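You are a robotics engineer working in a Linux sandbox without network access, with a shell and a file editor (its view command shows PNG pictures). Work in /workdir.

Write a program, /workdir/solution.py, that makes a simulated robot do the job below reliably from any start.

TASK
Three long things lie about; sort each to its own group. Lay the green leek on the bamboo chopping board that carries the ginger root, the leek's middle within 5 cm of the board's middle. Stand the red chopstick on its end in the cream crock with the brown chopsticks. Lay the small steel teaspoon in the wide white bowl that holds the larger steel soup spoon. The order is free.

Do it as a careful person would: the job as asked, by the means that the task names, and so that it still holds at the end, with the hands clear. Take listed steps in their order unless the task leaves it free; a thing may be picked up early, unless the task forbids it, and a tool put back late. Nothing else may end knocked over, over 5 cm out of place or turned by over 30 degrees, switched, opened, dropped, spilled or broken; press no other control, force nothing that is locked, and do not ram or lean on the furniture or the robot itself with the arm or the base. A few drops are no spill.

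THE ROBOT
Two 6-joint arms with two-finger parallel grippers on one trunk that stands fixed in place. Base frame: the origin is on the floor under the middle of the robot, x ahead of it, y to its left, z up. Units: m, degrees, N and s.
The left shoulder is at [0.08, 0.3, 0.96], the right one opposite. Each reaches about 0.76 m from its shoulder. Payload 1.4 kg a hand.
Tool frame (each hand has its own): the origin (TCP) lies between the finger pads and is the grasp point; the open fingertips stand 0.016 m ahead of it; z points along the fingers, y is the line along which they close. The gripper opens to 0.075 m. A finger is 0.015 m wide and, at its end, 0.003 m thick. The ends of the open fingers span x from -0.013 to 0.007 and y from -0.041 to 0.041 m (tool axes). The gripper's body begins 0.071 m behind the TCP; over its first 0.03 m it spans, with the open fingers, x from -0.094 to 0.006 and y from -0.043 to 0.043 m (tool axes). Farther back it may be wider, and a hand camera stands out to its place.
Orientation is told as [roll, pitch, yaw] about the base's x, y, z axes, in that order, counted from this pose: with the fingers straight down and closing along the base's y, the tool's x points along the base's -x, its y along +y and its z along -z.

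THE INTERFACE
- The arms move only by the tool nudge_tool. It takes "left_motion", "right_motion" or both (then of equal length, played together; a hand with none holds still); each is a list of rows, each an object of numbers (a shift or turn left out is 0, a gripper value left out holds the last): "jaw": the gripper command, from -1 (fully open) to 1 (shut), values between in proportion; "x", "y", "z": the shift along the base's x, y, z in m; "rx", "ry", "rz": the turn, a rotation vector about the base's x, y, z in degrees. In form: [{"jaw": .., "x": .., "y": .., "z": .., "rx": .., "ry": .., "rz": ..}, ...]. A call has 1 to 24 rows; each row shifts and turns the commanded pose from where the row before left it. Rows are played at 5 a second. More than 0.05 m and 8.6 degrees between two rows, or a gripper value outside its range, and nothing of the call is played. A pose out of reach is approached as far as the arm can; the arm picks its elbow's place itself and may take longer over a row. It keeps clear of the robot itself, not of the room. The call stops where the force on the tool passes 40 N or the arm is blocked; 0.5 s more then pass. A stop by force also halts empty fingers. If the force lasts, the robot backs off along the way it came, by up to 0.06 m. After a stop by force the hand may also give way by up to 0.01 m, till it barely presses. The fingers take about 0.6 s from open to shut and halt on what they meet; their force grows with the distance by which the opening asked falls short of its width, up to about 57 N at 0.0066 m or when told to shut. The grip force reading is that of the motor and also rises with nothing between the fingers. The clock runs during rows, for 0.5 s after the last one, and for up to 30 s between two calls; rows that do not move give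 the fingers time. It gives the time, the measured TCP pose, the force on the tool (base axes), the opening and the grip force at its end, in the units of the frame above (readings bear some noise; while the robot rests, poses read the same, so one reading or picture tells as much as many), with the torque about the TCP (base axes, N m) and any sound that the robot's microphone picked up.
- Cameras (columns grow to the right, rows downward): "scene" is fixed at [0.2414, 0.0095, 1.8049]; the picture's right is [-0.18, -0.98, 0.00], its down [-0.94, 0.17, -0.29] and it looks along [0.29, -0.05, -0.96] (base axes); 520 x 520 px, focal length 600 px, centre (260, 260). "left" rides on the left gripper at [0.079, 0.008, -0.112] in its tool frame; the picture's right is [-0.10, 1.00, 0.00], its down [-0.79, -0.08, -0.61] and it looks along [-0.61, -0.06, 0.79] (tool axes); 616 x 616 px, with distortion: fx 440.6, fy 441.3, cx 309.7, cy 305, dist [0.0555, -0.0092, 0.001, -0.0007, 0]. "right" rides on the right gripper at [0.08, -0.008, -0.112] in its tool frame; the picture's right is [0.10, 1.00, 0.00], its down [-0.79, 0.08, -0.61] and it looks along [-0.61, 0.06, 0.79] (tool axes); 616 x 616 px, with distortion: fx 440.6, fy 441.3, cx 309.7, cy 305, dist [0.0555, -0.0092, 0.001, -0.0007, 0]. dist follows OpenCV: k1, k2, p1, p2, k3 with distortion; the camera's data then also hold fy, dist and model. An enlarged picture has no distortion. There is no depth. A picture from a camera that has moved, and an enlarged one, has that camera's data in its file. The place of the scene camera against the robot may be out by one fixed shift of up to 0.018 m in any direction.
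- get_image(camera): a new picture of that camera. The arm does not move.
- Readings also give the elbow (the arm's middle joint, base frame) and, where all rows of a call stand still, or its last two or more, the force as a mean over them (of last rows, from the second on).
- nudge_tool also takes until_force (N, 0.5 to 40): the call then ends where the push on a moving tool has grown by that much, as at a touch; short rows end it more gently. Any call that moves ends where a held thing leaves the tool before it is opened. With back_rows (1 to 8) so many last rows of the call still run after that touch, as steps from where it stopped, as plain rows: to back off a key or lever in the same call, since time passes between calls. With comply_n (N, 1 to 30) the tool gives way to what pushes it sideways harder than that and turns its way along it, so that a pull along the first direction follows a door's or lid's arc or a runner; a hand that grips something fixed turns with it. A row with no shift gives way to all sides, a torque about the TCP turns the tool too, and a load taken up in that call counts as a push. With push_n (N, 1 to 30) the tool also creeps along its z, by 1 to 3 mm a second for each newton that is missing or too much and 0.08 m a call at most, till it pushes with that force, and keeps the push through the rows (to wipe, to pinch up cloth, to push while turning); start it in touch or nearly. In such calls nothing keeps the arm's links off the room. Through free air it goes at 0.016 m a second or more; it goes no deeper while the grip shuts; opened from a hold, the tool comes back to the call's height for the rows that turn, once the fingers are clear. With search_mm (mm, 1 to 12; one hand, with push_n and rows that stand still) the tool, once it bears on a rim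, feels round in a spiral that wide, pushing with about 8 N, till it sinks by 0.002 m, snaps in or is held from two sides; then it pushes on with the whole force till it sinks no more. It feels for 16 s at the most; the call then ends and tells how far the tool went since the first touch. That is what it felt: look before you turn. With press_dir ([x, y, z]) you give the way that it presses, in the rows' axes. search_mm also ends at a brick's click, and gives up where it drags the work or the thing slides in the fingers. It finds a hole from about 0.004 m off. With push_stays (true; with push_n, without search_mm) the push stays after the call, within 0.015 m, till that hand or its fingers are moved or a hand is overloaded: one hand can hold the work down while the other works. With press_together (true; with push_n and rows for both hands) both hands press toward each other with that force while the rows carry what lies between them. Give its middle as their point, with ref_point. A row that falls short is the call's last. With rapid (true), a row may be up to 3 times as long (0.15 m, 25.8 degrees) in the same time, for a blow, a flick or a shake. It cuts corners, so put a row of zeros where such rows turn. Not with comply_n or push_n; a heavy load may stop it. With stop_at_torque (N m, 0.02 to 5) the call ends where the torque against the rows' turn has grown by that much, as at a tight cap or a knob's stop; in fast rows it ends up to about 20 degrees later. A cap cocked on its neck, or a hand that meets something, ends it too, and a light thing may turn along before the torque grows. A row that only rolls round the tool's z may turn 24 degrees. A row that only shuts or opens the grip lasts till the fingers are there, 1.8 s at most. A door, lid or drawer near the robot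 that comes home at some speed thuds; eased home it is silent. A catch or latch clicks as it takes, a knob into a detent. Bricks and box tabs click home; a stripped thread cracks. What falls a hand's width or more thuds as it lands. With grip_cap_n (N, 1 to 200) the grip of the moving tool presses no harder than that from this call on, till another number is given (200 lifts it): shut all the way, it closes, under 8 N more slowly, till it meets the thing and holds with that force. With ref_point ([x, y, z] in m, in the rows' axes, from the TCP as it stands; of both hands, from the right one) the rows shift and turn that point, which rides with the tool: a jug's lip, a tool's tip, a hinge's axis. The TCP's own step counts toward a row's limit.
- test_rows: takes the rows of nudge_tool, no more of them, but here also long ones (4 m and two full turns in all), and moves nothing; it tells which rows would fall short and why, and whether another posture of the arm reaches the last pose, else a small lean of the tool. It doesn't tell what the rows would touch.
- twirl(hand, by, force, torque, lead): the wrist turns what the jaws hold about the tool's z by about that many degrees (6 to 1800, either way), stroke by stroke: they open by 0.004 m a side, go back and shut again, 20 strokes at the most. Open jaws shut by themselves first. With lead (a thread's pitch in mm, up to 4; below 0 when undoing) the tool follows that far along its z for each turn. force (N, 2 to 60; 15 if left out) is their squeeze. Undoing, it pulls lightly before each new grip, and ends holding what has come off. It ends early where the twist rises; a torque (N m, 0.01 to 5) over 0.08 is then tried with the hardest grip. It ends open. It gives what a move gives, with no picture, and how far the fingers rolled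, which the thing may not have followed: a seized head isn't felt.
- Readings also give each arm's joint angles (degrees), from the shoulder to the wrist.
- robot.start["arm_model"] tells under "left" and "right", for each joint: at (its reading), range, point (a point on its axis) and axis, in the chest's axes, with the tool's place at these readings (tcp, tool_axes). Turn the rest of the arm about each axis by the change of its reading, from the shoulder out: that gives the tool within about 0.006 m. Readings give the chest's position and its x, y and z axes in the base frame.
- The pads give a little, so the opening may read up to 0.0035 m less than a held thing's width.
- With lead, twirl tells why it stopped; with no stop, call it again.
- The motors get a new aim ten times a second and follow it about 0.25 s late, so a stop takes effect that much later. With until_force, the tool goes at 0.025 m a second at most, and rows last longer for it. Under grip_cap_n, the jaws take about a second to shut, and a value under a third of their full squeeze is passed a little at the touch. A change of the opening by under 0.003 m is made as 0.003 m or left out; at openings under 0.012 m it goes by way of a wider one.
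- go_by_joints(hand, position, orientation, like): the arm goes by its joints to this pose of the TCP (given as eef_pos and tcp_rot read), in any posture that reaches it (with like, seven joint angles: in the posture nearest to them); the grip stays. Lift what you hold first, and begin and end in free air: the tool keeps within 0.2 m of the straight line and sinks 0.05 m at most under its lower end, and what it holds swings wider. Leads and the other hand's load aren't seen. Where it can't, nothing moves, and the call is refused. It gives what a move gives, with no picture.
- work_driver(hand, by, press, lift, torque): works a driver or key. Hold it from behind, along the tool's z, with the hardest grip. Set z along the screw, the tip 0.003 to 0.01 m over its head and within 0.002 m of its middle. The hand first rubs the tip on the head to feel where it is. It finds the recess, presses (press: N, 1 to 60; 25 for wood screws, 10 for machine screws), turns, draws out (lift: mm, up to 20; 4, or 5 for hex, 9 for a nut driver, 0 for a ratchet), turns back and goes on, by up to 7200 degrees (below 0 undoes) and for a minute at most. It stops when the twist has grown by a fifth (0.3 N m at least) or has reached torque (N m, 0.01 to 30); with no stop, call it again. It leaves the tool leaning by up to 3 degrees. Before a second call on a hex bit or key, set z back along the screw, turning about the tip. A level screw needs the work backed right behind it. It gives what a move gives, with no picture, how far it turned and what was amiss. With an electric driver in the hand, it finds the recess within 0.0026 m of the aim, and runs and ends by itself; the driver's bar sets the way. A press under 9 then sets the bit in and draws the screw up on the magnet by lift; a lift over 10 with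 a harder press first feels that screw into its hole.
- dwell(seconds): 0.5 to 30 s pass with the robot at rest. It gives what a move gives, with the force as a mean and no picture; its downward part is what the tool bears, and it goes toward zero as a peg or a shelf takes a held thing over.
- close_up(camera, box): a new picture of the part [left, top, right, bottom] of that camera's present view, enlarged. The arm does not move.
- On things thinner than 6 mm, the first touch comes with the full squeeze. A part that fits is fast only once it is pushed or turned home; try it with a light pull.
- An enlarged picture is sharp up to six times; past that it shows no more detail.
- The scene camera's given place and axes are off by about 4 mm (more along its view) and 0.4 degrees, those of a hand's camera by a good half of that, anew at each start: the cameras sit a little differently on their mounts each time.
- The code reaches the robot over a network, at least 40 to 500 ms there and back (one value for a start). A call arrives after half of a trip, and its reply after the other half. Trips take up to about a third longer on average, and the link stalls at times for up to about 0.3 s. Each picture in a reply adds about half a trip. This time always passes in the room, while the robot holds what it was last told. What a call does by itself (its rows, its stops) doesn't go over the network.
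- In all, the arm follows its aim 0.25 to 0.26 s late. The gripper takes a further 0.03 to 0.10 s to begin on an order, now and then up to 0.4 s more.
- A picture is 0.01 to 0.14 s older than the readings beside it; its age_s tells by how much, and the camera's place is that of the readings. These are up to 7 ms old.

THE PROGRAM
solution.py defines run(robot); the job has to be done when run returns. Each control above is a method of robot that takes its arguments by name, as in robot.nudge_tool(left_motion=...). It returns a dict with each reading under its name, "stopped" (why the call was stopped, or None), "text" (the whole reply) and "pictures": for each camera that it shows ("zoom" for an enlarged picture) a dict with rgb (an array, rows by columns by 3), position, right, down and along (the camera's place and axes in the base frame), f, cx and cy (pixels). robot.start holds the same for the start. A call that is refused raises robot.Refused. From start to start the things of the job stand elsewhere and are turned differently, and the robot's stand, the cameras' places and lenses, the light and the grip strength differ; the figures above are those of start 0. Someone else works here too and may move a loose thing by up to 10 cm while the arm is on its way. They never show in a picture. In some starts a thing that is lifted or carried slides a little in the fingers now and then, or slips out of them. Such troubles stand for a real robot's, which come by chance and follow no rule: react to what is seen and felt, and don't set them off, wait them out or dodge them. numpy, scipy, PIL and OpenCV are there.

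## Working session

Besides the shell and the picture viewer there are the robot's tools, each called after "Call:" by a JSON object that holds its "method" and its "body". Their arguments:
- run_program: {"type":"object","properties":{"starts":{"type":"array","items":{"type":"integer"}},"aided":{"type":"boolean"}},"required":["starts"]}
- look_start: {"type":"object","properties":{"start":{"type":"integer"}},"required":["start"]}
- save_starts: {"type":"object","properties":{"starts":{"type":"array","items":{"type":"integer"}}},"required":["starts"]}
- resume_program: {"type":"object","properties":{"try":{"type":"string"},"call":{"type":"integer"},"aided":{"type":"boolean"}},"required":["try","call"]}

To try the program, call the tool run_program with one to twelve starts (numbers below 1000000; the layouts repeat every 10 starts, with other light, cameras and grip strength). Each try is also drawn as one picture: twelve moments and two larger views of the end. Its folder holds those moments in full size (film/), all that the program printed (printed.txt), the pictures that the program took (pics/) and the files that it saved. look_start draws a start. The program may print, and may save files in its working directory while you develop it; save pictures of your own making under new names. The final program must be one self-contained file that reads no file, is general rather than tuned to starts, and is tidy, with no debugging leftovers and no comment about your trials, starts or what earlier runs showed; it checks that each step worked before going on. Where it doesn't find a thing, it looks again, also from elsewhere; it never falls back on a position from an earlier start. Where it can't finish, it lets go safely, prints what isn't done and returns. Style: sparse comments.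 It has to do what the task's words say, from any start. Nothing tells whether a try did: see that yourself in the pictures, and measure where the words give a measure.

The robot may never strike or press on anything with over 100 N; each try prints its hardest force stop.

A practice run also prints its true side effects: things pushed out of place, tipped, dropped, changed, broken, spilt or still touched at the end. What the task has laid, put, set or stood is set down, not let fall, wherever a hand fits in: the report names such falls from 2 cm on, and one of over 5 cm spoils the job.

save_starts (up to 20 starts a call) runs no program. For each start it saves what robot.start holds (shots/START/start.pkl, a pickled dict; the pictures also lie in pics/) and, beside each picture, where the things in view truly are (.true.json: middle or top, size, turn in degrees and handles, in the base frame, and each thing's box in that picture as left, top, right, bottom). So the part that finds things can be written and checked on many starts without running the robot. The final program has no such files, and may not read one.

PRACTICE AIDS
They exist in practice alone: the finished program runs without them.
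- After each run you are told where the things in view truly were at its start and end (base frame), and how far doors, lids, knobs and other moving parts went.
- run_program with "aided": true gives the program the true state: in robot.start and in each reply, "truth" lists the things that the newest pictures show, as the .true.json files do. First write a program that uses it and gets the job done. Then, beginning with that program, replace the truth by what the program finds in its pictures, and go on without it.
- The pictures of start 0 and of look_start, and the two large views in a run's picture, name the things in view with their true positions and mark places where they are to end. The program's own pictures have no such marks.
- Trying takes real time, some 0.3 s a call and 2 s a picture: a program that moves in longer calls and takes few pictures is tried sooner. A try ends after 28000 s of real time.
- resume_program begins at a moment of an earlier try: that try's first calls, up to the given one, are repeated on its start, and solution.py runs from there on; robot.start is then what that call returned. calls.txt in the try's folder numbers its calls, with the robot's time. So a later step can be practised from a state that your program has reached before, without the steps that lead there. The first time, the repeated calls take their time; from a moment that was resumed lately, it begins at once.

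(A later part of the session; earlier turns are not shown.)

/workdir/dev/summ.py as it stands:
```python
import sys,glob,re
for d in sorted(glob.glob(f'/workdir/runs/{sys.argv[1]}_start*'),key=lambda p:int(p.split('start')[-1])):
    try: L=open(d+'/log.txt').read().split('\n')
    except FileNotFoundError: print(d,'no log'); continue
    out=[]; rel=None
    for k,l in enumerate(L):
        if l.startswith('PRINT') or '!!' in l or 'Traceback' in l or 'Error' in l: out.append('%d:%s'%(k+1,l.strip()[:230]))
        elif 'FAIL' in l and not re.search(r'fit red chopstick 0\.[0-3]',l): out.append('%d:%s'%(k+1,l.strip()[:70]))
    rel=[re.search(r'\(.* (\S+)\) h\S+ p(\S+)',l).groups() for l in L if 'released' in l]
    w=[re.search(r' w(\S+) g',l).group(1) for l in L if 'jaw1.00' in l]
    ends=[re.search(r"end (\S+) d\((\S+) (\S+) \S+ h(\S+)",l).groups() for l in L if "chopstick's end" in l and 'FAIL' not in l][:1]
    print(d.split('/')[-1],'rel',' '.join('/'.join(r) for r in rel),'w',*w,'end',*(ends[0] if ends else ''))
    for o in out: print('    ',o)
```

Call:
{"method": "run_program", "body": {"starts": [1,2,3,5,6,8,9,10,11,12,13,14], "aided": true}}

```text
start 1: the program ran to its end; ended at 437 s after 193 calls; force stops 0; side effects: none; picture: runs/009_start1/film.png
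truly, at the start (base frame, m): leek middle [0.561, 0.186, 0.829], turned -90.0 degrees; bamboo chopping board middle [0.454, 0.245, 0.809], turned -90.0 degrees; bamboo chopstick middle [0.495, 0.04, 0.803], turned 0.0 degrees; crock top [0.67, 0.01, 0.81], turned -90.0 degrees; teaspoon middle [0.398, -0.006, 0.807], turned 8.0 degrees; noodle bowl middle [0.42, -0.17, 0.842], turned -90.0 degrees; ginger root middle [0.37, 0.37, 0.829], turned -90.0 degrees; soup spoon middle [0.396, -0.173, 0.889], turned -91.0 degrees; small rice bowl middle [0.627, 0.301, 0.828], turned -110.0 degrees; piece of raw pork middle [0.631, 0.302, 0.824]; top drawer middle [0.518, -0.222, 0.678], slid to 0.0 (shut 0.0, open 0.475); tomato middle [0.606, -0.313, 0.826]; tomato middle [0.602, -0.412, 0.826]; kitchen scale tare button middle [0.628, -0.236, 0.819], slid to -0.0 (shut 0.0, open 0.002); garlic bulb middle [0.585, -0.485, 0.826], turned -70.0 degrees; lettuce leaf middle [0.53, 0.583, 0.714], turned 138.0 degrees
truly, at the end (base frame, m): leek middle [0.457, 0.246, 0.829], turned -92.0 degrees; bamboo chopping board middle [0.454, 0.245, 0.809], turned -90.0 degrees; bamboo chopstick middle [0.633, 0.022, 0.927], turned 153.0 degrees; crock top [0.67, 0.01, 0.81], turned -90.0 degrees; teaspoon middle [0.426, -0.142, 0.847], turned -93.0 degrees; noodle bowl middle [0.42, -0.17, 0.842], turned -90.0 degrees; ginger root middle [0.37, 0.37, 0.829], turned -90.0 degrees; soup spoon middle [0.396, -0.173, 0.889], turned -91.0 degrees; garlic bulb middle [0.585, -0.485, 0.826], turned -70.0 degrees; lettuce leaf middle [0.53, 0.583, 0.714], turned 138.0 degrees; tomato middle [0.602, -0.412, 0.826]; lettuce leaf middle [0.541, 0.592, 0.684], turned -43.0 degrees
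truly, parts that move: top drawer slides from 0 (shut) to 475 (open) mm: 0 at the start, 0 to 0 on the way, 0 at the end; kitchen scale tare button slides from 0 (shut) to 2 (open) mm: -0 at the start, -0 to -0 on the way, -0 at the end; oil jug lid turns from 0 (shut) to 85 (open) degrees: -0 at the start, -0 to -0 on the way, -0 at the end
the teaspoon slipped out of the fingers
the leek is not where it was

start 2: the program ran to its end; ended at 321 s after 162 calls; force stops 0; side effects: none; picture: runs/009_start2/film.png
truly, at the start (base frame, m): leek middle [0.611, 0.136, 0.829], turned -90.0 degrees; bamboo chopping board middle [0.504, 0.195, 0.809], turned -90.0 degrees; bamboo chopstick middle [0.545, -0.01, 0.803], turned 0.0 degrees; teaspoon middle [0.466, -0.074, 0.807], turned 15.0 degrees; noodle bowl middle [0.47, -0.22, 0.842], turned -90.0 degrees; ginger root middle [0.42, 0.32, 0.829], turned -90.0 degrees; soup spoon middle [0.446, -0.223, 0.889], turned -91.0 degrees; small rice bowl middle [0.677, 0.251, 0.828], turned -110.0 degrees; piece of raw pork middle [0.681, 0.252, 0.824]; top drawer middle [0.568, -0.272, 0.678], slid to 0.0 (shut 0.0, open 0.475); lettuce leaf middle [0.58, 0.533, 0.714], turned 138.0 degrees; tomato middle [0.656, -0.363, 0.826]; lettuce leaf middle [0.591, 0.542, 0.684], turned -43.0 degrees; kitchen scale tare button middle [0.678, -0.286, 0.819], slid to -0.0 (shut 0.0, open 0.002); lettuce leaf middle [0.614, 0.567, 0.714], turned -43.0 degrees; lettuce leaf middle [0.615, 0.566, 0.698], turned -133.0 degrees
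truly, at the end (base frame, m): leek middle [0.505, 0.192, 0.829], turned -91.0 degrees; bamboo chopping board middle [0.504, 0.195, 0.809], turned -90.0 degrees; bamboo chopstick middle [0.686, -0.059, 0.927], turned -150.0 degrees; teaspoon middle [0.498, -0.213, 0.866], turned 100.0 degrees; noodle bowl middle [0.47, -0.22, 0.842], turned -90.0 degrees; ginger root middle [0.42, 0.32, 0.829], turned -90.0 degrees; soup spoon middle [0.446, -0.223, 0.889], turned -91.0 degrees
truly, parts that move: top drawer slides from 0 (shut) to 475 (open) mm: 0 at the start, 0 to 0 on the way, 0 at the end; kitchen scale tare button slides from 0 (shut) to 2 (open) mm: -0 at the start, -0 to -0 on the way, -0 at the end

start 3: the program ran to its end; ended at 357 s after 165 calls; force stops 0; side effects: none; picture: runs/009_start3/film.png
truly, at the start (base frame, m): leek middle [0.611, 0.186, 0.829], turned -90.0 degrees; bamboo chopping board middle [0.504, 0.245, 0.809], turned -90.0 degrees; bamboo chopstick middle [0.545, 0.04, 0.803], turned 0.0 degrees; crock top [0.72, 0.01, 0.81], turned -90.0 degrees; teaspoon middle [0.431, -0.021, 0.807], turned 23.0 degrees; noodle bowl middle [0.47, -0.17, 0.842], turned -90.0 degrees; ginger root middle [0.42, 0.37, 0.829], turned -90.0 degrees; scrap of leek skin middle [0.34, 0.223, 0.801], turned -85.0 degrees; soup spoon middle [0.446, -0.173, 0.889], turned -91.0 degrees; small rice bowl middle [0.677, 0.301, 0.828], turned -110.0 degrees; piece of raw pork middle [0.681, 0.302, 0.824]; top drawer middle [0.568, -0.222, 0.678], slid to 0.0 (shut 0.0, open 0.475); tomato middle [0.656, -0.313, 0.826]; tomato middle [0.652, -0.412, 0.826]; lettuce leaf middle [0.58, 0.583, 0.714], turned 138.0 degrees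; garlic bulb middle [0.635, -0.485, 0.826], turned -70.0 degrees
truly, at the end (base frame, m): leek middle [0.509, 0.248, 0.829], turned -92.0 degrees; bamboo chopping board middle [0.504, 0.245, 0.809], turned -90.0 degrees; bamboo chopstick middle [0.682, 0.021, 0.929], turned 159.0 degrees; crock top [0.72, 0.01, 0.81], turned -90.0 degrees; teaspoon middle [0.487, -0.171, 0.859], turned 111.0 degrees; noodle bowl middle [0.47, -0.17, 0.842], turned -90.0 degrees; ginger root middle [0.42, 0.37, 0.829], turned -90.0 degrees; soup spoon middle [0.446, -0.173, 0.889], turned -91.0 degrees
truly, parts that move: top drawer slides from 0 (shut) to 475 (open) mm: 0 at the start, 0 to 0 on the way, 0 at the end; kitchen scale tare button slides from 0 (shut) to 2 (open) mm: -0 at the start, -0 to -0 on the way, -0 at the end; salt jar lid turns from 0 (shut) to 85 (open) degrees: -0 at the start, -0 to -0 on the way, -0 at the end; oil jug lid turns from 0 (shut) to 85 (open) degrees: -0 at the start, -0 to -0 on the way, -0 at the end; tap lever turns from 0 (shut) to 60 (open) degrees: -0 at the start, -0 to -0 on the way, -0 at the end

start 5: the program ran to its end; ended at 411 s after 209 calls; force stops 0; side effects: none; picture: runs/009_start5/film.png
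truly, at the start (base frame, m): leek middle [0.561, 0.136, 0.829], turned -90.0 degrees; bamboo chopping board middle [0.454, 0.195, 0.809], turned -90.0 degrees; bamboo chopstick middle [0.495, -0.01, 0.803], turned 0.0 degrees; crock top [0.67, -0.04, 0.81], turned -90.0 degrees; teaspoon middle [0.402, -0.081, 0.807], turned -176.0 degrees; noodle bowl middle [0.42, -0.22, 0.842], turned -90.0 degrees; ginger root middle [0.37, 0.32, 0.829], turned -90.0 degrees; soup spoon middle [0.396, -0.223, 0.889], turned -91.0 degrees; small rice bowl middle [0.627, 0.251, 0.828], turned -110.0 degrees; piece of raw pork middle [0.631, 0.252, 0.824]; top drawer middle [0.518, -0.272, 0.678], slid to 0.0 (shut 0.0, open 0.475); tomato middle [0.606, -0.363, 0.826]; lettuce leaf middle [0.53, 0.533, 0.714], turned 138.0 degrees; kitchen scale tare button middle [0.628, -0.286, 0.819], slid to -0.0 (shut 0.0, open 0.002); tomato middle [0.602, -0.462, 0.826]; lettuce leaf middle [0.541, 0.542, 0.684], turned -43.0 degrees
truly, at the end (base frame, m): leek middle [0.456, 0.192, 0.829], turned -91.0 degrees; bamboo chopping board middle [0.454, 0.195, 0.809], turned -90.0 degrees; bamboo chopstick middle [0.632, -0.05, 0.927], turned -158.0 degrees; teaspoon middle [0.431, -0.246, 0.847], turned 108.0 degrees; noodle bowl middle [0.42, -0.22, 0.842], turned -90.0 degrees; ginger root middle [0.37, 0.32, 0.829], turned -90.0 degrees; soup spoon middle [0.396, -0.223, 0.889], turned -91.0 degrees; garlic bulb middle [0.585, -0.535, 0.826], turned -70.0 degrees; lettuce leaf middle [0.53, 0.533, 0.714], turned 138.0 degrees; tomato middle [0.602, -0.462, 0.826]; lettuce leaf middle [0.525, 0.603, 0.698], turned 47.0 degrees; lettuce leaf middle [0.564, 0.567, 0.714], turned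 -43.0 degrees; lettuce leaf middle [0.541, 0.542, 0.684], turned -43.0 degrees
truly, parts that move: top drawer slides from 0 (shut) to 475 (open) mm: 0 at the start, 0 to 0 on the way, 0 at the end; kitchen scale tare button slides from 0 (shut) to 2 (open) mm: -0 at the start, -0 to -0 on the way, -0 at the end
the teaspoon is not where it was
the teaspoon slipped out of the fingers
the teaspoon is not where it was

start 6: the program ran to its end; ended at 283 s after 150 calls; force stops 0; side effects: none; picture: runs/009_start6/film.png
truly, at the start (base frame, m): leek middle [0.561, 0.136, 0.829], turned -90.0 degrees; bamboo chopping board middle [0.454, 0.195, 0.809], turned -90.0 degrees; bamboo chopstick middle [0.495, -0.01, 0.803], turned 0.0 degrees; teaspoon middle [0.36, -0.056, 0.807], turned -10.0 degrees; noodle bowl middle [0.42, -0.22, 0.842], turned -90.0 degrees; ginger root middle [0.37, 0.32, 0.829], turned -90.0 degrees; soup spoon middle [0.396, -0.223, 0.889], turned -91.0 degrees; small rice bowl middle [0.627, 0.251, 0.828], turned -110.0 degrees; piece of raw pork middle [0.631, 0.252, 0.824]; top drawer middle [0.518, -0.272, 0.678], slid to 0.0 (shut 0.0, open 0.475); tomato middle [0.606, -0.363, 0.826]; lettuce leaf middle [0.53, 0.533, 0.714], turned 138.0 degrees; kitchen scale tare button middle [0.628, -0.286, 0.819], slid to -0.0 (shut 0.0, open 0.002); lettuce leaf middle [0.541, 0.542, 0.684], turned -43.0 degrees; lettuce leaf middle [0.564, 0.567, 0.714], turned -43.0 degrees; lettuce leaf middle [0.604, 0.53, 0.698], turned 47.0 degrees
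truly, at the end (base frame, m): leek middle [0.454, 0.194, 0.829], turned -91.0 degrees; bamboo chopping board middle [0.454, 0.195, 0.809], turned -90.0 degrees; bamboo chopstick middle [0.632, -0.052, 0.928], turned -163.0 degrees; teaspoon middle [0.425, -0.193, 0.847], turned -94.0 degrees; noodle bowl middle [0.42, -0.22, 0.842], turned -90.0 degrees; ginger root middle [0.37, 0.32, 0.829], turned -90.0 degrees; soup spoon middle [0.396, -0.223, 0.889], turned -91.0 degrees; garlic bulb middle [0.585, -0.535, 0.826], turned -70.0 degrees; lettuce leaf middle [0.53, 0.533, 0.714], turned 138.0 degrees; tomato middle [0.602, -0.462, 0.826]; lettuce leaf middle [0.525, 0.603, 0.698], turned 47.0 degrees; lettuce leaf middle [0.564, 0.567, 0.714], turned -43.0 degrees; lettuce leaf middle [0.541, 0.542, 0.684], turned -43.0 degrees
truly, parts that move: top drawer slides from 0 (shut) to 475 (open) mm: 0 at the start, 0 to 0 on the way, 0 at the end; kitchen scale tare button slides from 0 (shut) to 2 (open) mm: -0 at the start, -0 to -0 on the way, -0 at the end; second drawer slides from 0 (shut) to 475 (open) mm: 0 at the start, 0 to 0 on the way, 0 at the end

start 8: the program ran to its end; ended at 301 s after 152 calls; force stops 0; side effects: leek was let fall 2 cm into its place; picture: runs/009_start8/film.png
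truly, at the start (base frame, m): leek middle [0.561, 0.186, 0.829], turned -90.0 degrees; bamboo chopping board middle [0.454, 0.245, 0.809], turned -90.0 degrees; bamboo chopstick middle [0.495, 0.04, 0.803], turned 0.0 degrees; crock top [0.67, 0.01, 0.81], turned -90.0 degrees; teaspoon middle [0.342, -0.027, 0.807], turned 163.0 degrees; noodle bowl middle [0.42, -0.17, 0.842], turned -90.0 degrees; ginger root middle [0.37, 0.37, 0.829], turned -90.0 degrees; soup spoon middle [0.396, -0.173, 0.889], turned -91.0 degrees; small rice bowl middle [0.627, 0.301, 0.828], turned -110.0 degrees; piece of raw pork middle [0.631, 0.302, 0.824]; tomato middle [0.606, -0.313, 0.826]; top drawer middle [0.518, -0.222, 0.678], slid to 0.0 (shut 0.0, open 0.475); tomato middle [0.602, -0.412, 0.826]; kitchen scale tare button middle [0.628, -0.236, 0.819], slid to -0.0 (shut 0.0, open 0.002); lettuce leaf middle [0.53, 0.583, 0.714], turned 138.0 degrees; large soup bowl middle [0.759, 0.226, 0.855], turned 60.0 degrees
truly, at the end (base frame, m): leek middle [0.486, 0.231, 0.829], turned -90.0 degrees; bamboo chopping board middle [0.454, 0.245, 0.809], turned -90.0 degrees; bamboo chopstick middle [0.635, -0.008, 0.928], turned -154.0 degrees; crock top [0.67, 0.01, 0.81], turned -90.0 degrees; teaspoon middle [0.44, -0.173, 0.861], turned 89.0 degrees; noodle bowl middle [0.42, -0.17, 0.842], turned -90.0 degrees; ginger root middle [0.37, 0.37, 0.829], turned -90.0 degrees; soup spoon middle [0.396, -0.173, 0.889], turned -91.0 degrees; garlic bulb middle [0.585, -0.485, 0.826], turned -70.0 degrees; lettuce leaf middle [0.53, 0.583, 0.714], turned 138.0 degrees; tomato middle [0.602, -0.412, 0.826]; lettuce leaf middle [0.564, 0.617, 0.714], turned -43.0 degrees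; lettuce leaf middle [0.541, 0.592, 0.684], turned -43.0 degrees
truly, parts that move: top drawer slides from 0 (shut) to 475 (open) mm: 0 at the start, 0 to 0 on the way, 0 at the end; kitchen scale tare button slides from 0 (shut) to 2 (open) mm: -0 at the start, -0 to -0 on the way, -0 at the end
the leek slipped out of the fingers

start 9: the program ran to its end; ended at 383 s after 175 calls; force stops 0; side effects: none; picture: runs/009_start9/film.png
truly, at the start (base frame, m): leek middle [0.611, 0.136, 0.829], turned -90.0 degrees; bamboo chopping board middle [0.504, 0.195, 0.809], turned -90.0 degrees; bamboo chopstick middle [0.545, -0.01, 0.803], turned 0.0 degrees; teaspoon middle [0.476, -0.082, 0.807], turned -6.0 degrees; noodle bowl middle [0.47, -0.22, 0.842], turned -90.0 degrees; ginger root middle [0.42, 0.32, 0.829], turned -90.0 degrees; soup spoon middle [0.446, -0.223, 0.889], turned -91.0 degrees; scrap of leek skin middle [0.34, 0.173, 0.801], turned -85.0 degrees; small rice bowl middle [0.677, 0.251, 0.828], turned -110.0 degrees; piece of raw pork middle [0.681, 0.252, 0.824]; top drawer middle [0.568, -0.272, 0.678], slid to 0.0 (shut 0.0, open 0.475); lettuce leaf middle [0.58, 0.533, 0.714], turned 138.0 degrees; tomato middle [0.656, -0.363, 0.826]; lettuce leaf middle [0.591, 0.542, 0.684], turned -43.0 degrees; kitchen scale tare button middle [0.678, -0.286, 0.819], slid to -0.0 (shut 0.0, open 0.002); lettuce leaf middle [0.614, 0.567, 0.714], turned -43.0 degrees
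truly, at the end (base frame, m): leek middle [0.507, 0.193, 0.829], turned -91.0 degrees; bamboo chopping board middle [0.504, 0.195, 0.809], turned -90.0 degrees; bamboo chopstick middle [0.685, -0.057, 0.928], turned -152.0 degrees; teaspoon middle [0.489, -0.242, 0.848], turned 116.0 degrees; noodle bowl middle [0.47, -0.22, 0.842], turned -90.0 degrees; ginger root middle [0.42, 0.32, 0.829], turned -90.0 degrees; soup spoon middle [0.446, -0.223, 0.889], turned -91.0 degrees
truly, parts that move: top drawer slides from 0 (shut) to 475 (open) mm: 0 at the start, 0 to 0 on the way, 0 at the end; kitchen scale tare button slides from 0 (shut) to 2 (open) mm: -0 at the start, -0 to -0 on the way, -0 at the end
the leek is not where it was

start 10: the program ran to its end; ended at 371 s after 203 calls; force stops 0; side effects: none; picture: runs/009_start10/film.png
truly, at the start (base frame, m): leek middle [0.611, 0.136, 0.829], turned -90.0 degrees; bamboo chopping board middle [0.504, 0.195, 0.809], turned -90.0 degrees; bamboo chopstick middle [0.545, -0.01, 0.803], turned 0.0 degrees; teaspoon middle [0.475, -0.069, 0.807], turned -155.0 degrees; noodle bowl middle [0.47, -0.22, 0.842], turned -90.0 degrees; ginger root middle [0.42, 0.32, 0.829], turned -90.0 degrees; soup spoon middle [0.446, -0.223, 0.889], turned -91.0 degrees; small rice bowl middle [0.677, 0.251, 0.828], turned -110.0 degrees; piece of raw pork middle [0.681, 0.252, 0.824]; top drawer middle [0.568, -0.272, 0.678], slid to 0.0 (shut 0.0, open 0.475); lettuce leaf middle [0.58, 0.533, 0.714], turned 138.0 degrees; tomato middle [0.656, -0.363, 0.826]; lettuce leaf middle [0.591, 0.542, 0.684], turned -43.0 degrees; kitchen scale tare button middle [0.678, -0.286, 0.819],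 slid to -0.0 (shut 0.0, open 0.002); lettuce leaf middle [0.614, 0.567, 0.714], turned -43.0 degrees; lettuce leaf middle [0.615, 0.566, 0.698], turned -133.0 degrees
truly, at the end (base frame, m): leek middle [0.507, 0.193, 0.829], turned -91.0 degrees; bamboo chopping board middle [0.504, 0.196, 0.809], turned -90.0 degrees; bamboo chopstick middle [0.682, -0.052, 0.928], turned -165.0 degrees; teaspoon middle [0.49, -0.199, 0.848], turned -120.0 degrees; noodle bowl middle [0.47, -0.22, 0.842], turned -90.0 degrees; ginger root middle [0.42, 0.32, 0.829], turned -90.0 degrees; soup spoon middle [0.446, -0.223, 0.889], turned -91.0 degrees; garlic bulb middle [0.635, -0.535, 0.826], turned -70.0 degrees
truly, parts that move: top drawer slides from 0 (shut) to 475 (open) mm: 0 at the start, 0 to 0 on the way, 0 at the end; kitchen scale tare button slides from 0 (shut) to 2 (open) mm: -0 at the start, -0 to -0 on the way, -0 at the end
the left arm was stopped: stopped in row 8 (left hand): the held thing left the tool; the commanded pose is now the measured one
the leek slipped out of the fingers
the leek is not where it was

start 11: the program ran to its end; ended at 336 s after 172 calls; force stops 0; side effects: none; picture: runs/009_start11/film.png
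truly, at the start (base frame, m): leek middle [0.561, 0.186, 0.829], turned -90.0 degrees; bamboo chopping board middle [0.454, 0.245, 0.809], turned -90.0 degrees; bamboo chopstick middle [0.495, 0.04, 0.803], turned 0.0 degrees; crock top [0.67, 0.01, 0.81], turned -90.0 degrees; teaspoon middle [0.398, -0.006, 0.807], turned 8.0 degrees; noodle bowl middle [0.42, -0.17, 0.842], turned -90.0 degrees; ginger root middle [0.37, 0.37, 0.829], turned -90.0 degrees; soup spoon middle [0.396, -0.173, 0.889], turned -91.0 degrees; small rice bowl middle [0.627, 0.301, 0.828], turned -110.0 degrees; piece of raw pork middle [0.631, 0.302, 0.824]; tomato middle [0.606, -0.313, 0.826]; top drawer middle [0.518, -0.222, 0.678], slid to 0.0 (shut 0.0, open 0.475); tomato middle [0.602, -0.412, 0.826]; kitchen scale tare button middle [0.628, -0.236, 0.819], slid to -0.0 (shut 0.0, open 0.002); lettuce leaf middle [0.53, 0.583, 0.714], turned 138.0 degrees; large soup bowl middle [0.759, 0.226, 0.855], turned 60.0 degrees
truly, at the end (base frame, m): leek middle [0.455, 0.246, 0.829], turned -91.0 degrees; bamboo chopping board middle [0.454, 0.245, 0.809], turned -90.0 degrees; bamboo chopstick middle [0.633, 0.023, 0.928], turned 154.0 degrees; crock top [0.67, 0.01, 0.81], turned -90.0 degrees; teaspoon middle [0.427, -0.141, 0.848], turned -88.0 degrees; noodle bowl middle [0.42, -0.17, 0.842], turned -90.0 degrees; ginger root middle [0.37, 0.37, 0.829], turned -90.0 degrees; soup spoon middle [0.396, -0.173, 0.889], turned -91.0 degrees; garlic bulb middle [0.585, -0.485, 0.826], turned -70.0 degrees; lettuce leaf middle [0.53, 0.583, 0.714], turned 138.0 degrees; lettuce leaf middle [0.525, 0.653, 0.698], turned 47.0 degrees; tomato middle [0.602, -0.412, 0.826]
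truly, parts that move: top drawer slides from 0 (shut) to 475 (open) mm: 0 at the start, 0 to 0 on the way, 0 at the end; kitchen scale tare button slides from 0 (shut) to 2 (open) mm: -0 at the start, -0 to -0 on the way, -0 at the end; oil jug lid turns from 0 (shut) to 85 (open) degrees: -0 at the start, -0 to -0 on the way, -0 at the end
the leek is not where it was

start 12: the program ran to its end; ended at 341 s after 184 calls; force stops 0; side effects: none; picture: runs/009_start12/film.png
truly, at the start (base frame, m): leek middle [0.611, 0.136, 0.829], turned -90.0 degrees; bamboo chopping board middle [0.504, 0.195, 0.809], turned -90.0 degrees; bamboo chopstick middle [0.545, -0.01, 0.803], turned 0.0 degrees; teaspoon middle [0.466, -0.074, 0.807], turned 15.0 degrees; noodle bowl middle [0.47, -0.22, 0.842], turned -90.0 degrees; ginger root middle [0.42, 0.32, 0.829], turned -90.0 degrees; soup spoon middle [0.446, -0.223, 0.889], turned -91.0 degrees; small rice bowl middle [0.677, 0.251, 0.828], turned -110.0 degrees; piece of raw pork middle [0.681, 0.252, 0.824]; top drawer middle [0.568, -0.272, 0.678], slid to 0.0 (shut 0.0, open 0.475); lettuce leaf middle [0.58, 0.533, 0.714], turned 138.0 degrees; tomato middle [0.656, -0.363, 0.826]; lettuce leaf middle [0.591, 0.542, 0.684], turned -43.0 degrees; kitchen scale tare button middle [0.678, -0.286, 0.819], slid to -0.0 (shut 0.0, open 0.002); lettuce leaf middle [0.614, 0.567, 0.714], turned -43.0 degrees; tomato middle [0.652, -0.462, 0.826]
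truly, at the end (base frame, m): leek middle [0.508, 0.199, 0.829], turned -91.0 degrees; bamboo chopping board middle [0.504, 0.195, 0.809], turned -90.0 degrees; bamboo chopstick middle [0.687, -0.061, 0.928], turned -148.0 degrees; teaspoon middle [0.482, -0.246, 0.847], turned 108.0 degrees; noodle bowl middle [0.47, -0.22, 0.842], turned -90.0 degrees; ginger root middle [0.42, 0.32, 0.829], turned -90.0 degrees; soup spoon middle [0.446, -0.223, 0.889], turned -91.0 degrees; garlic bulb middle [0.635, -0.535, 0.826], turned -70.0 degrees
truly, parts that move: top drawer slides from 0 (shut) to 475 (open) mm: 0 at the start, 0 to 0 on the way, 0 at the end; kitchen scale tare button slides from 0 (shut) to 2 (open) mm: -0 at the start, -0 to -0 on the way, -0 at the end; salt jar lid turns from 0 (shut) to 85 (open) degrees: -0 at the start, -0 to -0 on the way, -0 at the end
the left arm was stopped: stopped in row 6 (left hand): the held thing left the tool; the commanded pose is now the measured one
the leek slipped out of the fingers

start 13: the program ran to its end; ended at 293 s after 158 calls; force stops 0; side effects: none; picture: runs/009_start13/film.png
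truly, at the start (base frame, m): leek middle [0.611, 0.186, 0.829], turned -90.0 degrees; bamboo chopping board middle [0.504, 0.245, 0.809], turned -90.0 degrees; bamboo chopstick middle [0.545, 0.04, 0.803], turned 0.0 degrees; crock top [0.72, 0.01, 0.81], turned -90.0 degrees; teaspoon middle [0.431, -0.021, 0.807], turned 23.0 degrees; noodle bowl middle [0.47, -0.17, 0.842], turned -90.0 degrees; ginger root middle [0.42, 0.37, 0.829], turned -90.0 degrees; scrap of leek skin middle [0.34, 0.223, 0.801], turned -85.0 degrees; soup spoon middle [0.446, -0.173, 0.889], turned -91.0 degrees; small rice bowl middle [0.677, 0.301, 0.828], turned -110.0 degrees; piece of raw pork middle [0.681, 0.302, 0.824]; top drawer middle [0.568, -0.222, 0.678], slid to 0.0 (shut 0.0, open 0.475); tomato middle [0.656, -0.313, 0.826]; tomato middle [0.652, -0.412, 0.826]; lettuce leaf middle [0.58, 0.583, 0.714], turned 138.0 degrees; garlic bulb middle [0.635, -0.485, 0.826], turned -70.0 degrees
truly, at the end (base frame, m): leek middle [0.509, 0.249, 0.829], turned -91.0 degrees; bamboo chopping board middle [0.504, 0.246, 0.809], turned -90.0 degrees; bamboo chopstick middle [0.682, 0.02, 0.928], turned 158.0 degrees; crock top [0.72, 0.01, 0.81], turned -90.0 degrees; teaspoon middle [0.493, -0.165, 0.863], turned 98.0 degrees; noodle bowl middle [0.47, -0.17, 0.842], turned -90.0 degrees; ginger root middle [0.42, 0.37, 0.829], turned -90.0 degrees; soup spoon middle [0.446, -0.173, 0.889], turned -91.0 degrees; garlic bulb middle [0.635, -0.485, 0.826], turned -70.0 degrees
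truly, parts that move: top drawer slides from 0 (shut) to 475 (open) mm: 0 at the start, 0 to 0 on the way, 0 at the end; kitchen scale tare button slides from 0 (shut) to 2 (open) mm: -0 at the start, -0 to -0 on the way, -0 at the end; salt jar lid turns from 0 (shut) to 85 (open) degrees: -0 at the start, -0 to -0 on the way, -0 at the end; oil jug lid turns from 0 (shut) to 85 (open) degrees: -0 at the start, -0 to -0 on the way, -0 at the end; tap lever turns from 0 (shut) to 60 (open) degrees: -0 at the start, -0 to -0 on the way, -0 at the end

start 14: the program ran to its end; ended at 333 s after 170 calls; force stops 0; side effects: none; picture: runs/009_start14/film.png
truly, at the start (base frame, m): leek middle [0.524, 0.078, 0.829], turned -91.0 degrees; bamboo chopping board middle [0.418, 0.139, 0.809], turned -91.0 degrees; bamboo chopstick middle [0.495, -0.06, 0.803], turned 0.0 degrees; crock top [0.67, -0.09, 0.81], turned -90.0 degrees; teaspoon middle [0.354, -0.123, 0.807], turned 12.0 degrees; noodle bowl middle [0.42, -0.27, 0.842], turned -90.0 degrees; ginger root middle [0.337, 0.265, 0.829], turned -91.0 degrees; soup spoon middle [0.396, -0.273, 0.889], turned -91.0 degrees; small rice bowl middle [0.627, 0.201, 0.828], turned -110.0 degrees; piece of raw pork middle [0.631, 0.202, 0.824]; lettuce leaf middle [0.53, 0.483, 0.714], turned 138.0 degrees; top drawer middle [0.518, -0.322, 0.678], slid to 0.0 (shut 0.0, open 0.475); lettuce leaf middle [0.541, 0.492, 0.684], turned -43.0 degrees; lettuce leaf middle [0.564, 0.517, 0.714], turned -43.0 degrees; lettuce leaf middle [0.604, 0.48, 0.698], turned 47.0 degrees; yellow draining basket middle [0.565, 0.517, 0.689], turned -43.0 degrees
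truly, at the end (base frame, m): leek middle [0.423, 0.137, 0.829], turned -92.0 degrees; bamboo chopping board middle [0.418, 0.139, 0.809], turned -91.0 degrees; bamboo chopstick middle [0.632, -0.1, 0.927], turned -162.0 degrees; crock top [0.67, -0.09, 0.81], turned -90.0 degrees; teaspoon middle [0.434, -0.28, 0.858], turned 88.0 degrees; noodle bowl middle [0.42, -0.27, 0.842], turned -90.0 degrees; soup spoon middle [0.396, -0.273, 0.889], turned -91.0 degrees; ginger root middle [0.337, 0.265, 0.829], turned -91.0 degrees; garlic bulb middle [0.585, -0.585, 0.826], turned -70.0 degrees; tomato middle [0.602, -0.512, 0.826]; lettuce leaf middle [0.53, 0.483, 0.714], turned 138.0 degrees; tomato middle [0.606, -0.413, 0.826]; lettuce leaf middle [0.564, 0.517, 0.714], turned -43.0 degrees; lettuce leaf middle [0.541, 0.492, 0.684], turned -43.0 degrees; yellow draining basket middle [0.565, 0.517, 0.689], turned -43.0 degrees
truly, parts that move: top drawer slides from 0 (shut) to 475 (open) mm: 0 at the start, 0 to 0 on the way, 0 at the end; kitchen scale tare button slides from 0 (shut) to 2 (open) mm: -0 at the start, -0 to -0 on the way, -0 at the end; second drawer slides from 0 (shut) to 475 (open) mm: 0 at the start, 0 to 0 on the way, 0 at the end
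the leek is not where it was
```

```bash
cd /workdir/dev; python summ.py 009
```

```text
009_start1 rel 860.5/16.0 933.5/-82.0 829.1/-0.2 w 6.2 6.3 5.3 3.6 22.1 end 0.96 -4.0 3.0 -0.0
     53:#36 t94 r n12 d(6 -2 105) -> (378.6 -13.0 881.0) F[0, 0, 0] w0.0 g0 !! stopped in row 8 (right hand): the held thing left the tool; the commanded pose is now the measured one
     54:PRINT the teaspoon slipped out of the fingers
     232:PRINT the leek is not where it was
009_start2 rel 869.9/0.1 939.0/-81.5 830.0/-0.1 w 6.0 5.4 4.2 21.6 end 0.99 -1.0 0.0 -0.0
009_start3 rel 867.5/-0.3 933.5/-82.2 831.3/0.0 w 5.9 5.4 3.8 22.0 end 1.00 -5.0 0.9 0.1
009_start5 rel 861.0/16.0 933.5/-82.0 828.8/0.2 w 6.3 6.5 5.3 4.0 22.4 end 0.96 -0.9 -0.1 -0.7
     40:fit teaspoon near 0.19 FAIL d(-2.3 0.5 0.0) h1.5 p0.0 r0
     41:PRINT the teaspoon is not where it was
     66:fit teaspoon near 0.20 FAIL d(-1.8 0.5 0.0) h1.5 p0.0 r0
     78:#52 t115 r n12 d(6 10 108) -> (424.7 -69.9 871.7) F[0, 0, 0] w0.0 g41 !! stopped in row 7 (right hand): the held thing left the tool; the commanded pose is now the measured one
     79:PRINT the teaspoon slipped out of the fingers
     104:fit teaspoon near 0.19 FAIL d(-2.4 1.6 0.0) h2.5 p0.0 r0
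     105:PRINT the teaspoon is not where it was
     130:fit teaspoon near 0.19 FAIL d(-3.0 1.6 0.0) h2.7 p0.0 r0
009_start6 rel 859.3/16.4 931.8/-82.4 829.8/-0.7 w 6.0 5.3 3.5 22.2 end 0.97 -2.0 6.0 -1.9
009_start8 rel 865.3/-0.1 934.2/-82.1 w 5.5 5.5 3.5 22.0 end 0.98 -1.0 2.0 0.0
     212:#141 t296 l n9 d(-85 44 1) -> (462.1 240.3 871.9) F[0, -1, 0] w0.0 g23 !! stopped in row 7 (left hand): the held thing left the tool; the commanded pose is now the measured one
     213:PRINT the leek slipped out of the fingers
009_start9 rel 865.4/15.9 935.8/-81.9 829.7/-0.7 w 6.1 5.3 3.9 21.9 end 0.98 -1.9 4.3 -1.2
     196:PRINT the leek is not where it was
     223:fit leek near 0.48 FAIL d(7.9 -4.2 0.0) h1.7 p0.0 r0
009_start10 rel 868.0/16.4 934.5/-82.1 829.6/-0.0 w 5.6 5.3 4.0 21.8 21.8 end 0.98 1.0 1.0 0.0
     212:#142 t284 l n8 d(-19 9 40) -> (584.6 141.1 866.2) F[-9, 2, -2] w5.0 g0 !! stopped in row 8 (left hand): the held thing left the tool; the commanded pose is now the measured one
     213:PRINT the left arm was stopped: stopped in row 8 (left hand): the held thing left the tool; the commanded pose is now the measured one
     215:PRINT the leek slipped out of the fingers
     239:fit leek near 0.61 FAIL d(7.9 1.5 0.0) h-1.2 p0.0 r0
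     240:PRINT the leek is not where it was
     265:fit leek near 0.48 FAIL d(7.9 -1.1 0.0) h0.3 p0.0 r0
009_start11 rel 860.0/16.1 934.4/-81.8 829.0/-0.7 w 6.3 5.2 3.7 22.6 end 0.96 -4.0 9.0 0.0
     200:PRINT the leek is not where it was
009_start12 rel 866.5/-0.2 934.4/-82.2 831.8/-0.2 w 6.1 5.3 4.0 21.8 21.9 end 0.98 -2.0 1.5 -1.5
     211:#141 t282 l n6 d(3 0 10) -> (586.4 142.0 864.2) F[-12, 2, -1] w10.2 g0 !! stopped in row 6 (left hand): the held thing left the tool; the commanded pose is now the measured one
     212:PRINT the left arm was stopped: stopped in row 6 (left hand): the held thing left the tool; the commanded pose is now the measured one
     214:PRINT the leek slipped out of the fingers
009_start13 rel 868.3/-0.1 932.5/-82.3 829.0/-0.1 w 5.9 5.5 3.5 22.2 end 1.00 -2.0 1.7 -1.6
009_start14 rel 863.6/0.0 934.9/-82.1 828.8/-0.8 w 5.4 5.4 3.8 22.1 end 0.97 3.0 2.0 -1.1
     193:fit leek near 0.50 FAIL d(7.1 0.0 0.0) h1.1 p0.0 r0
     194:PRINT the leek is not where it was
     219:fit leek near 0.42 FAIL d(7.9 -4.9 0.0) h0.8 p0.0 r0
```

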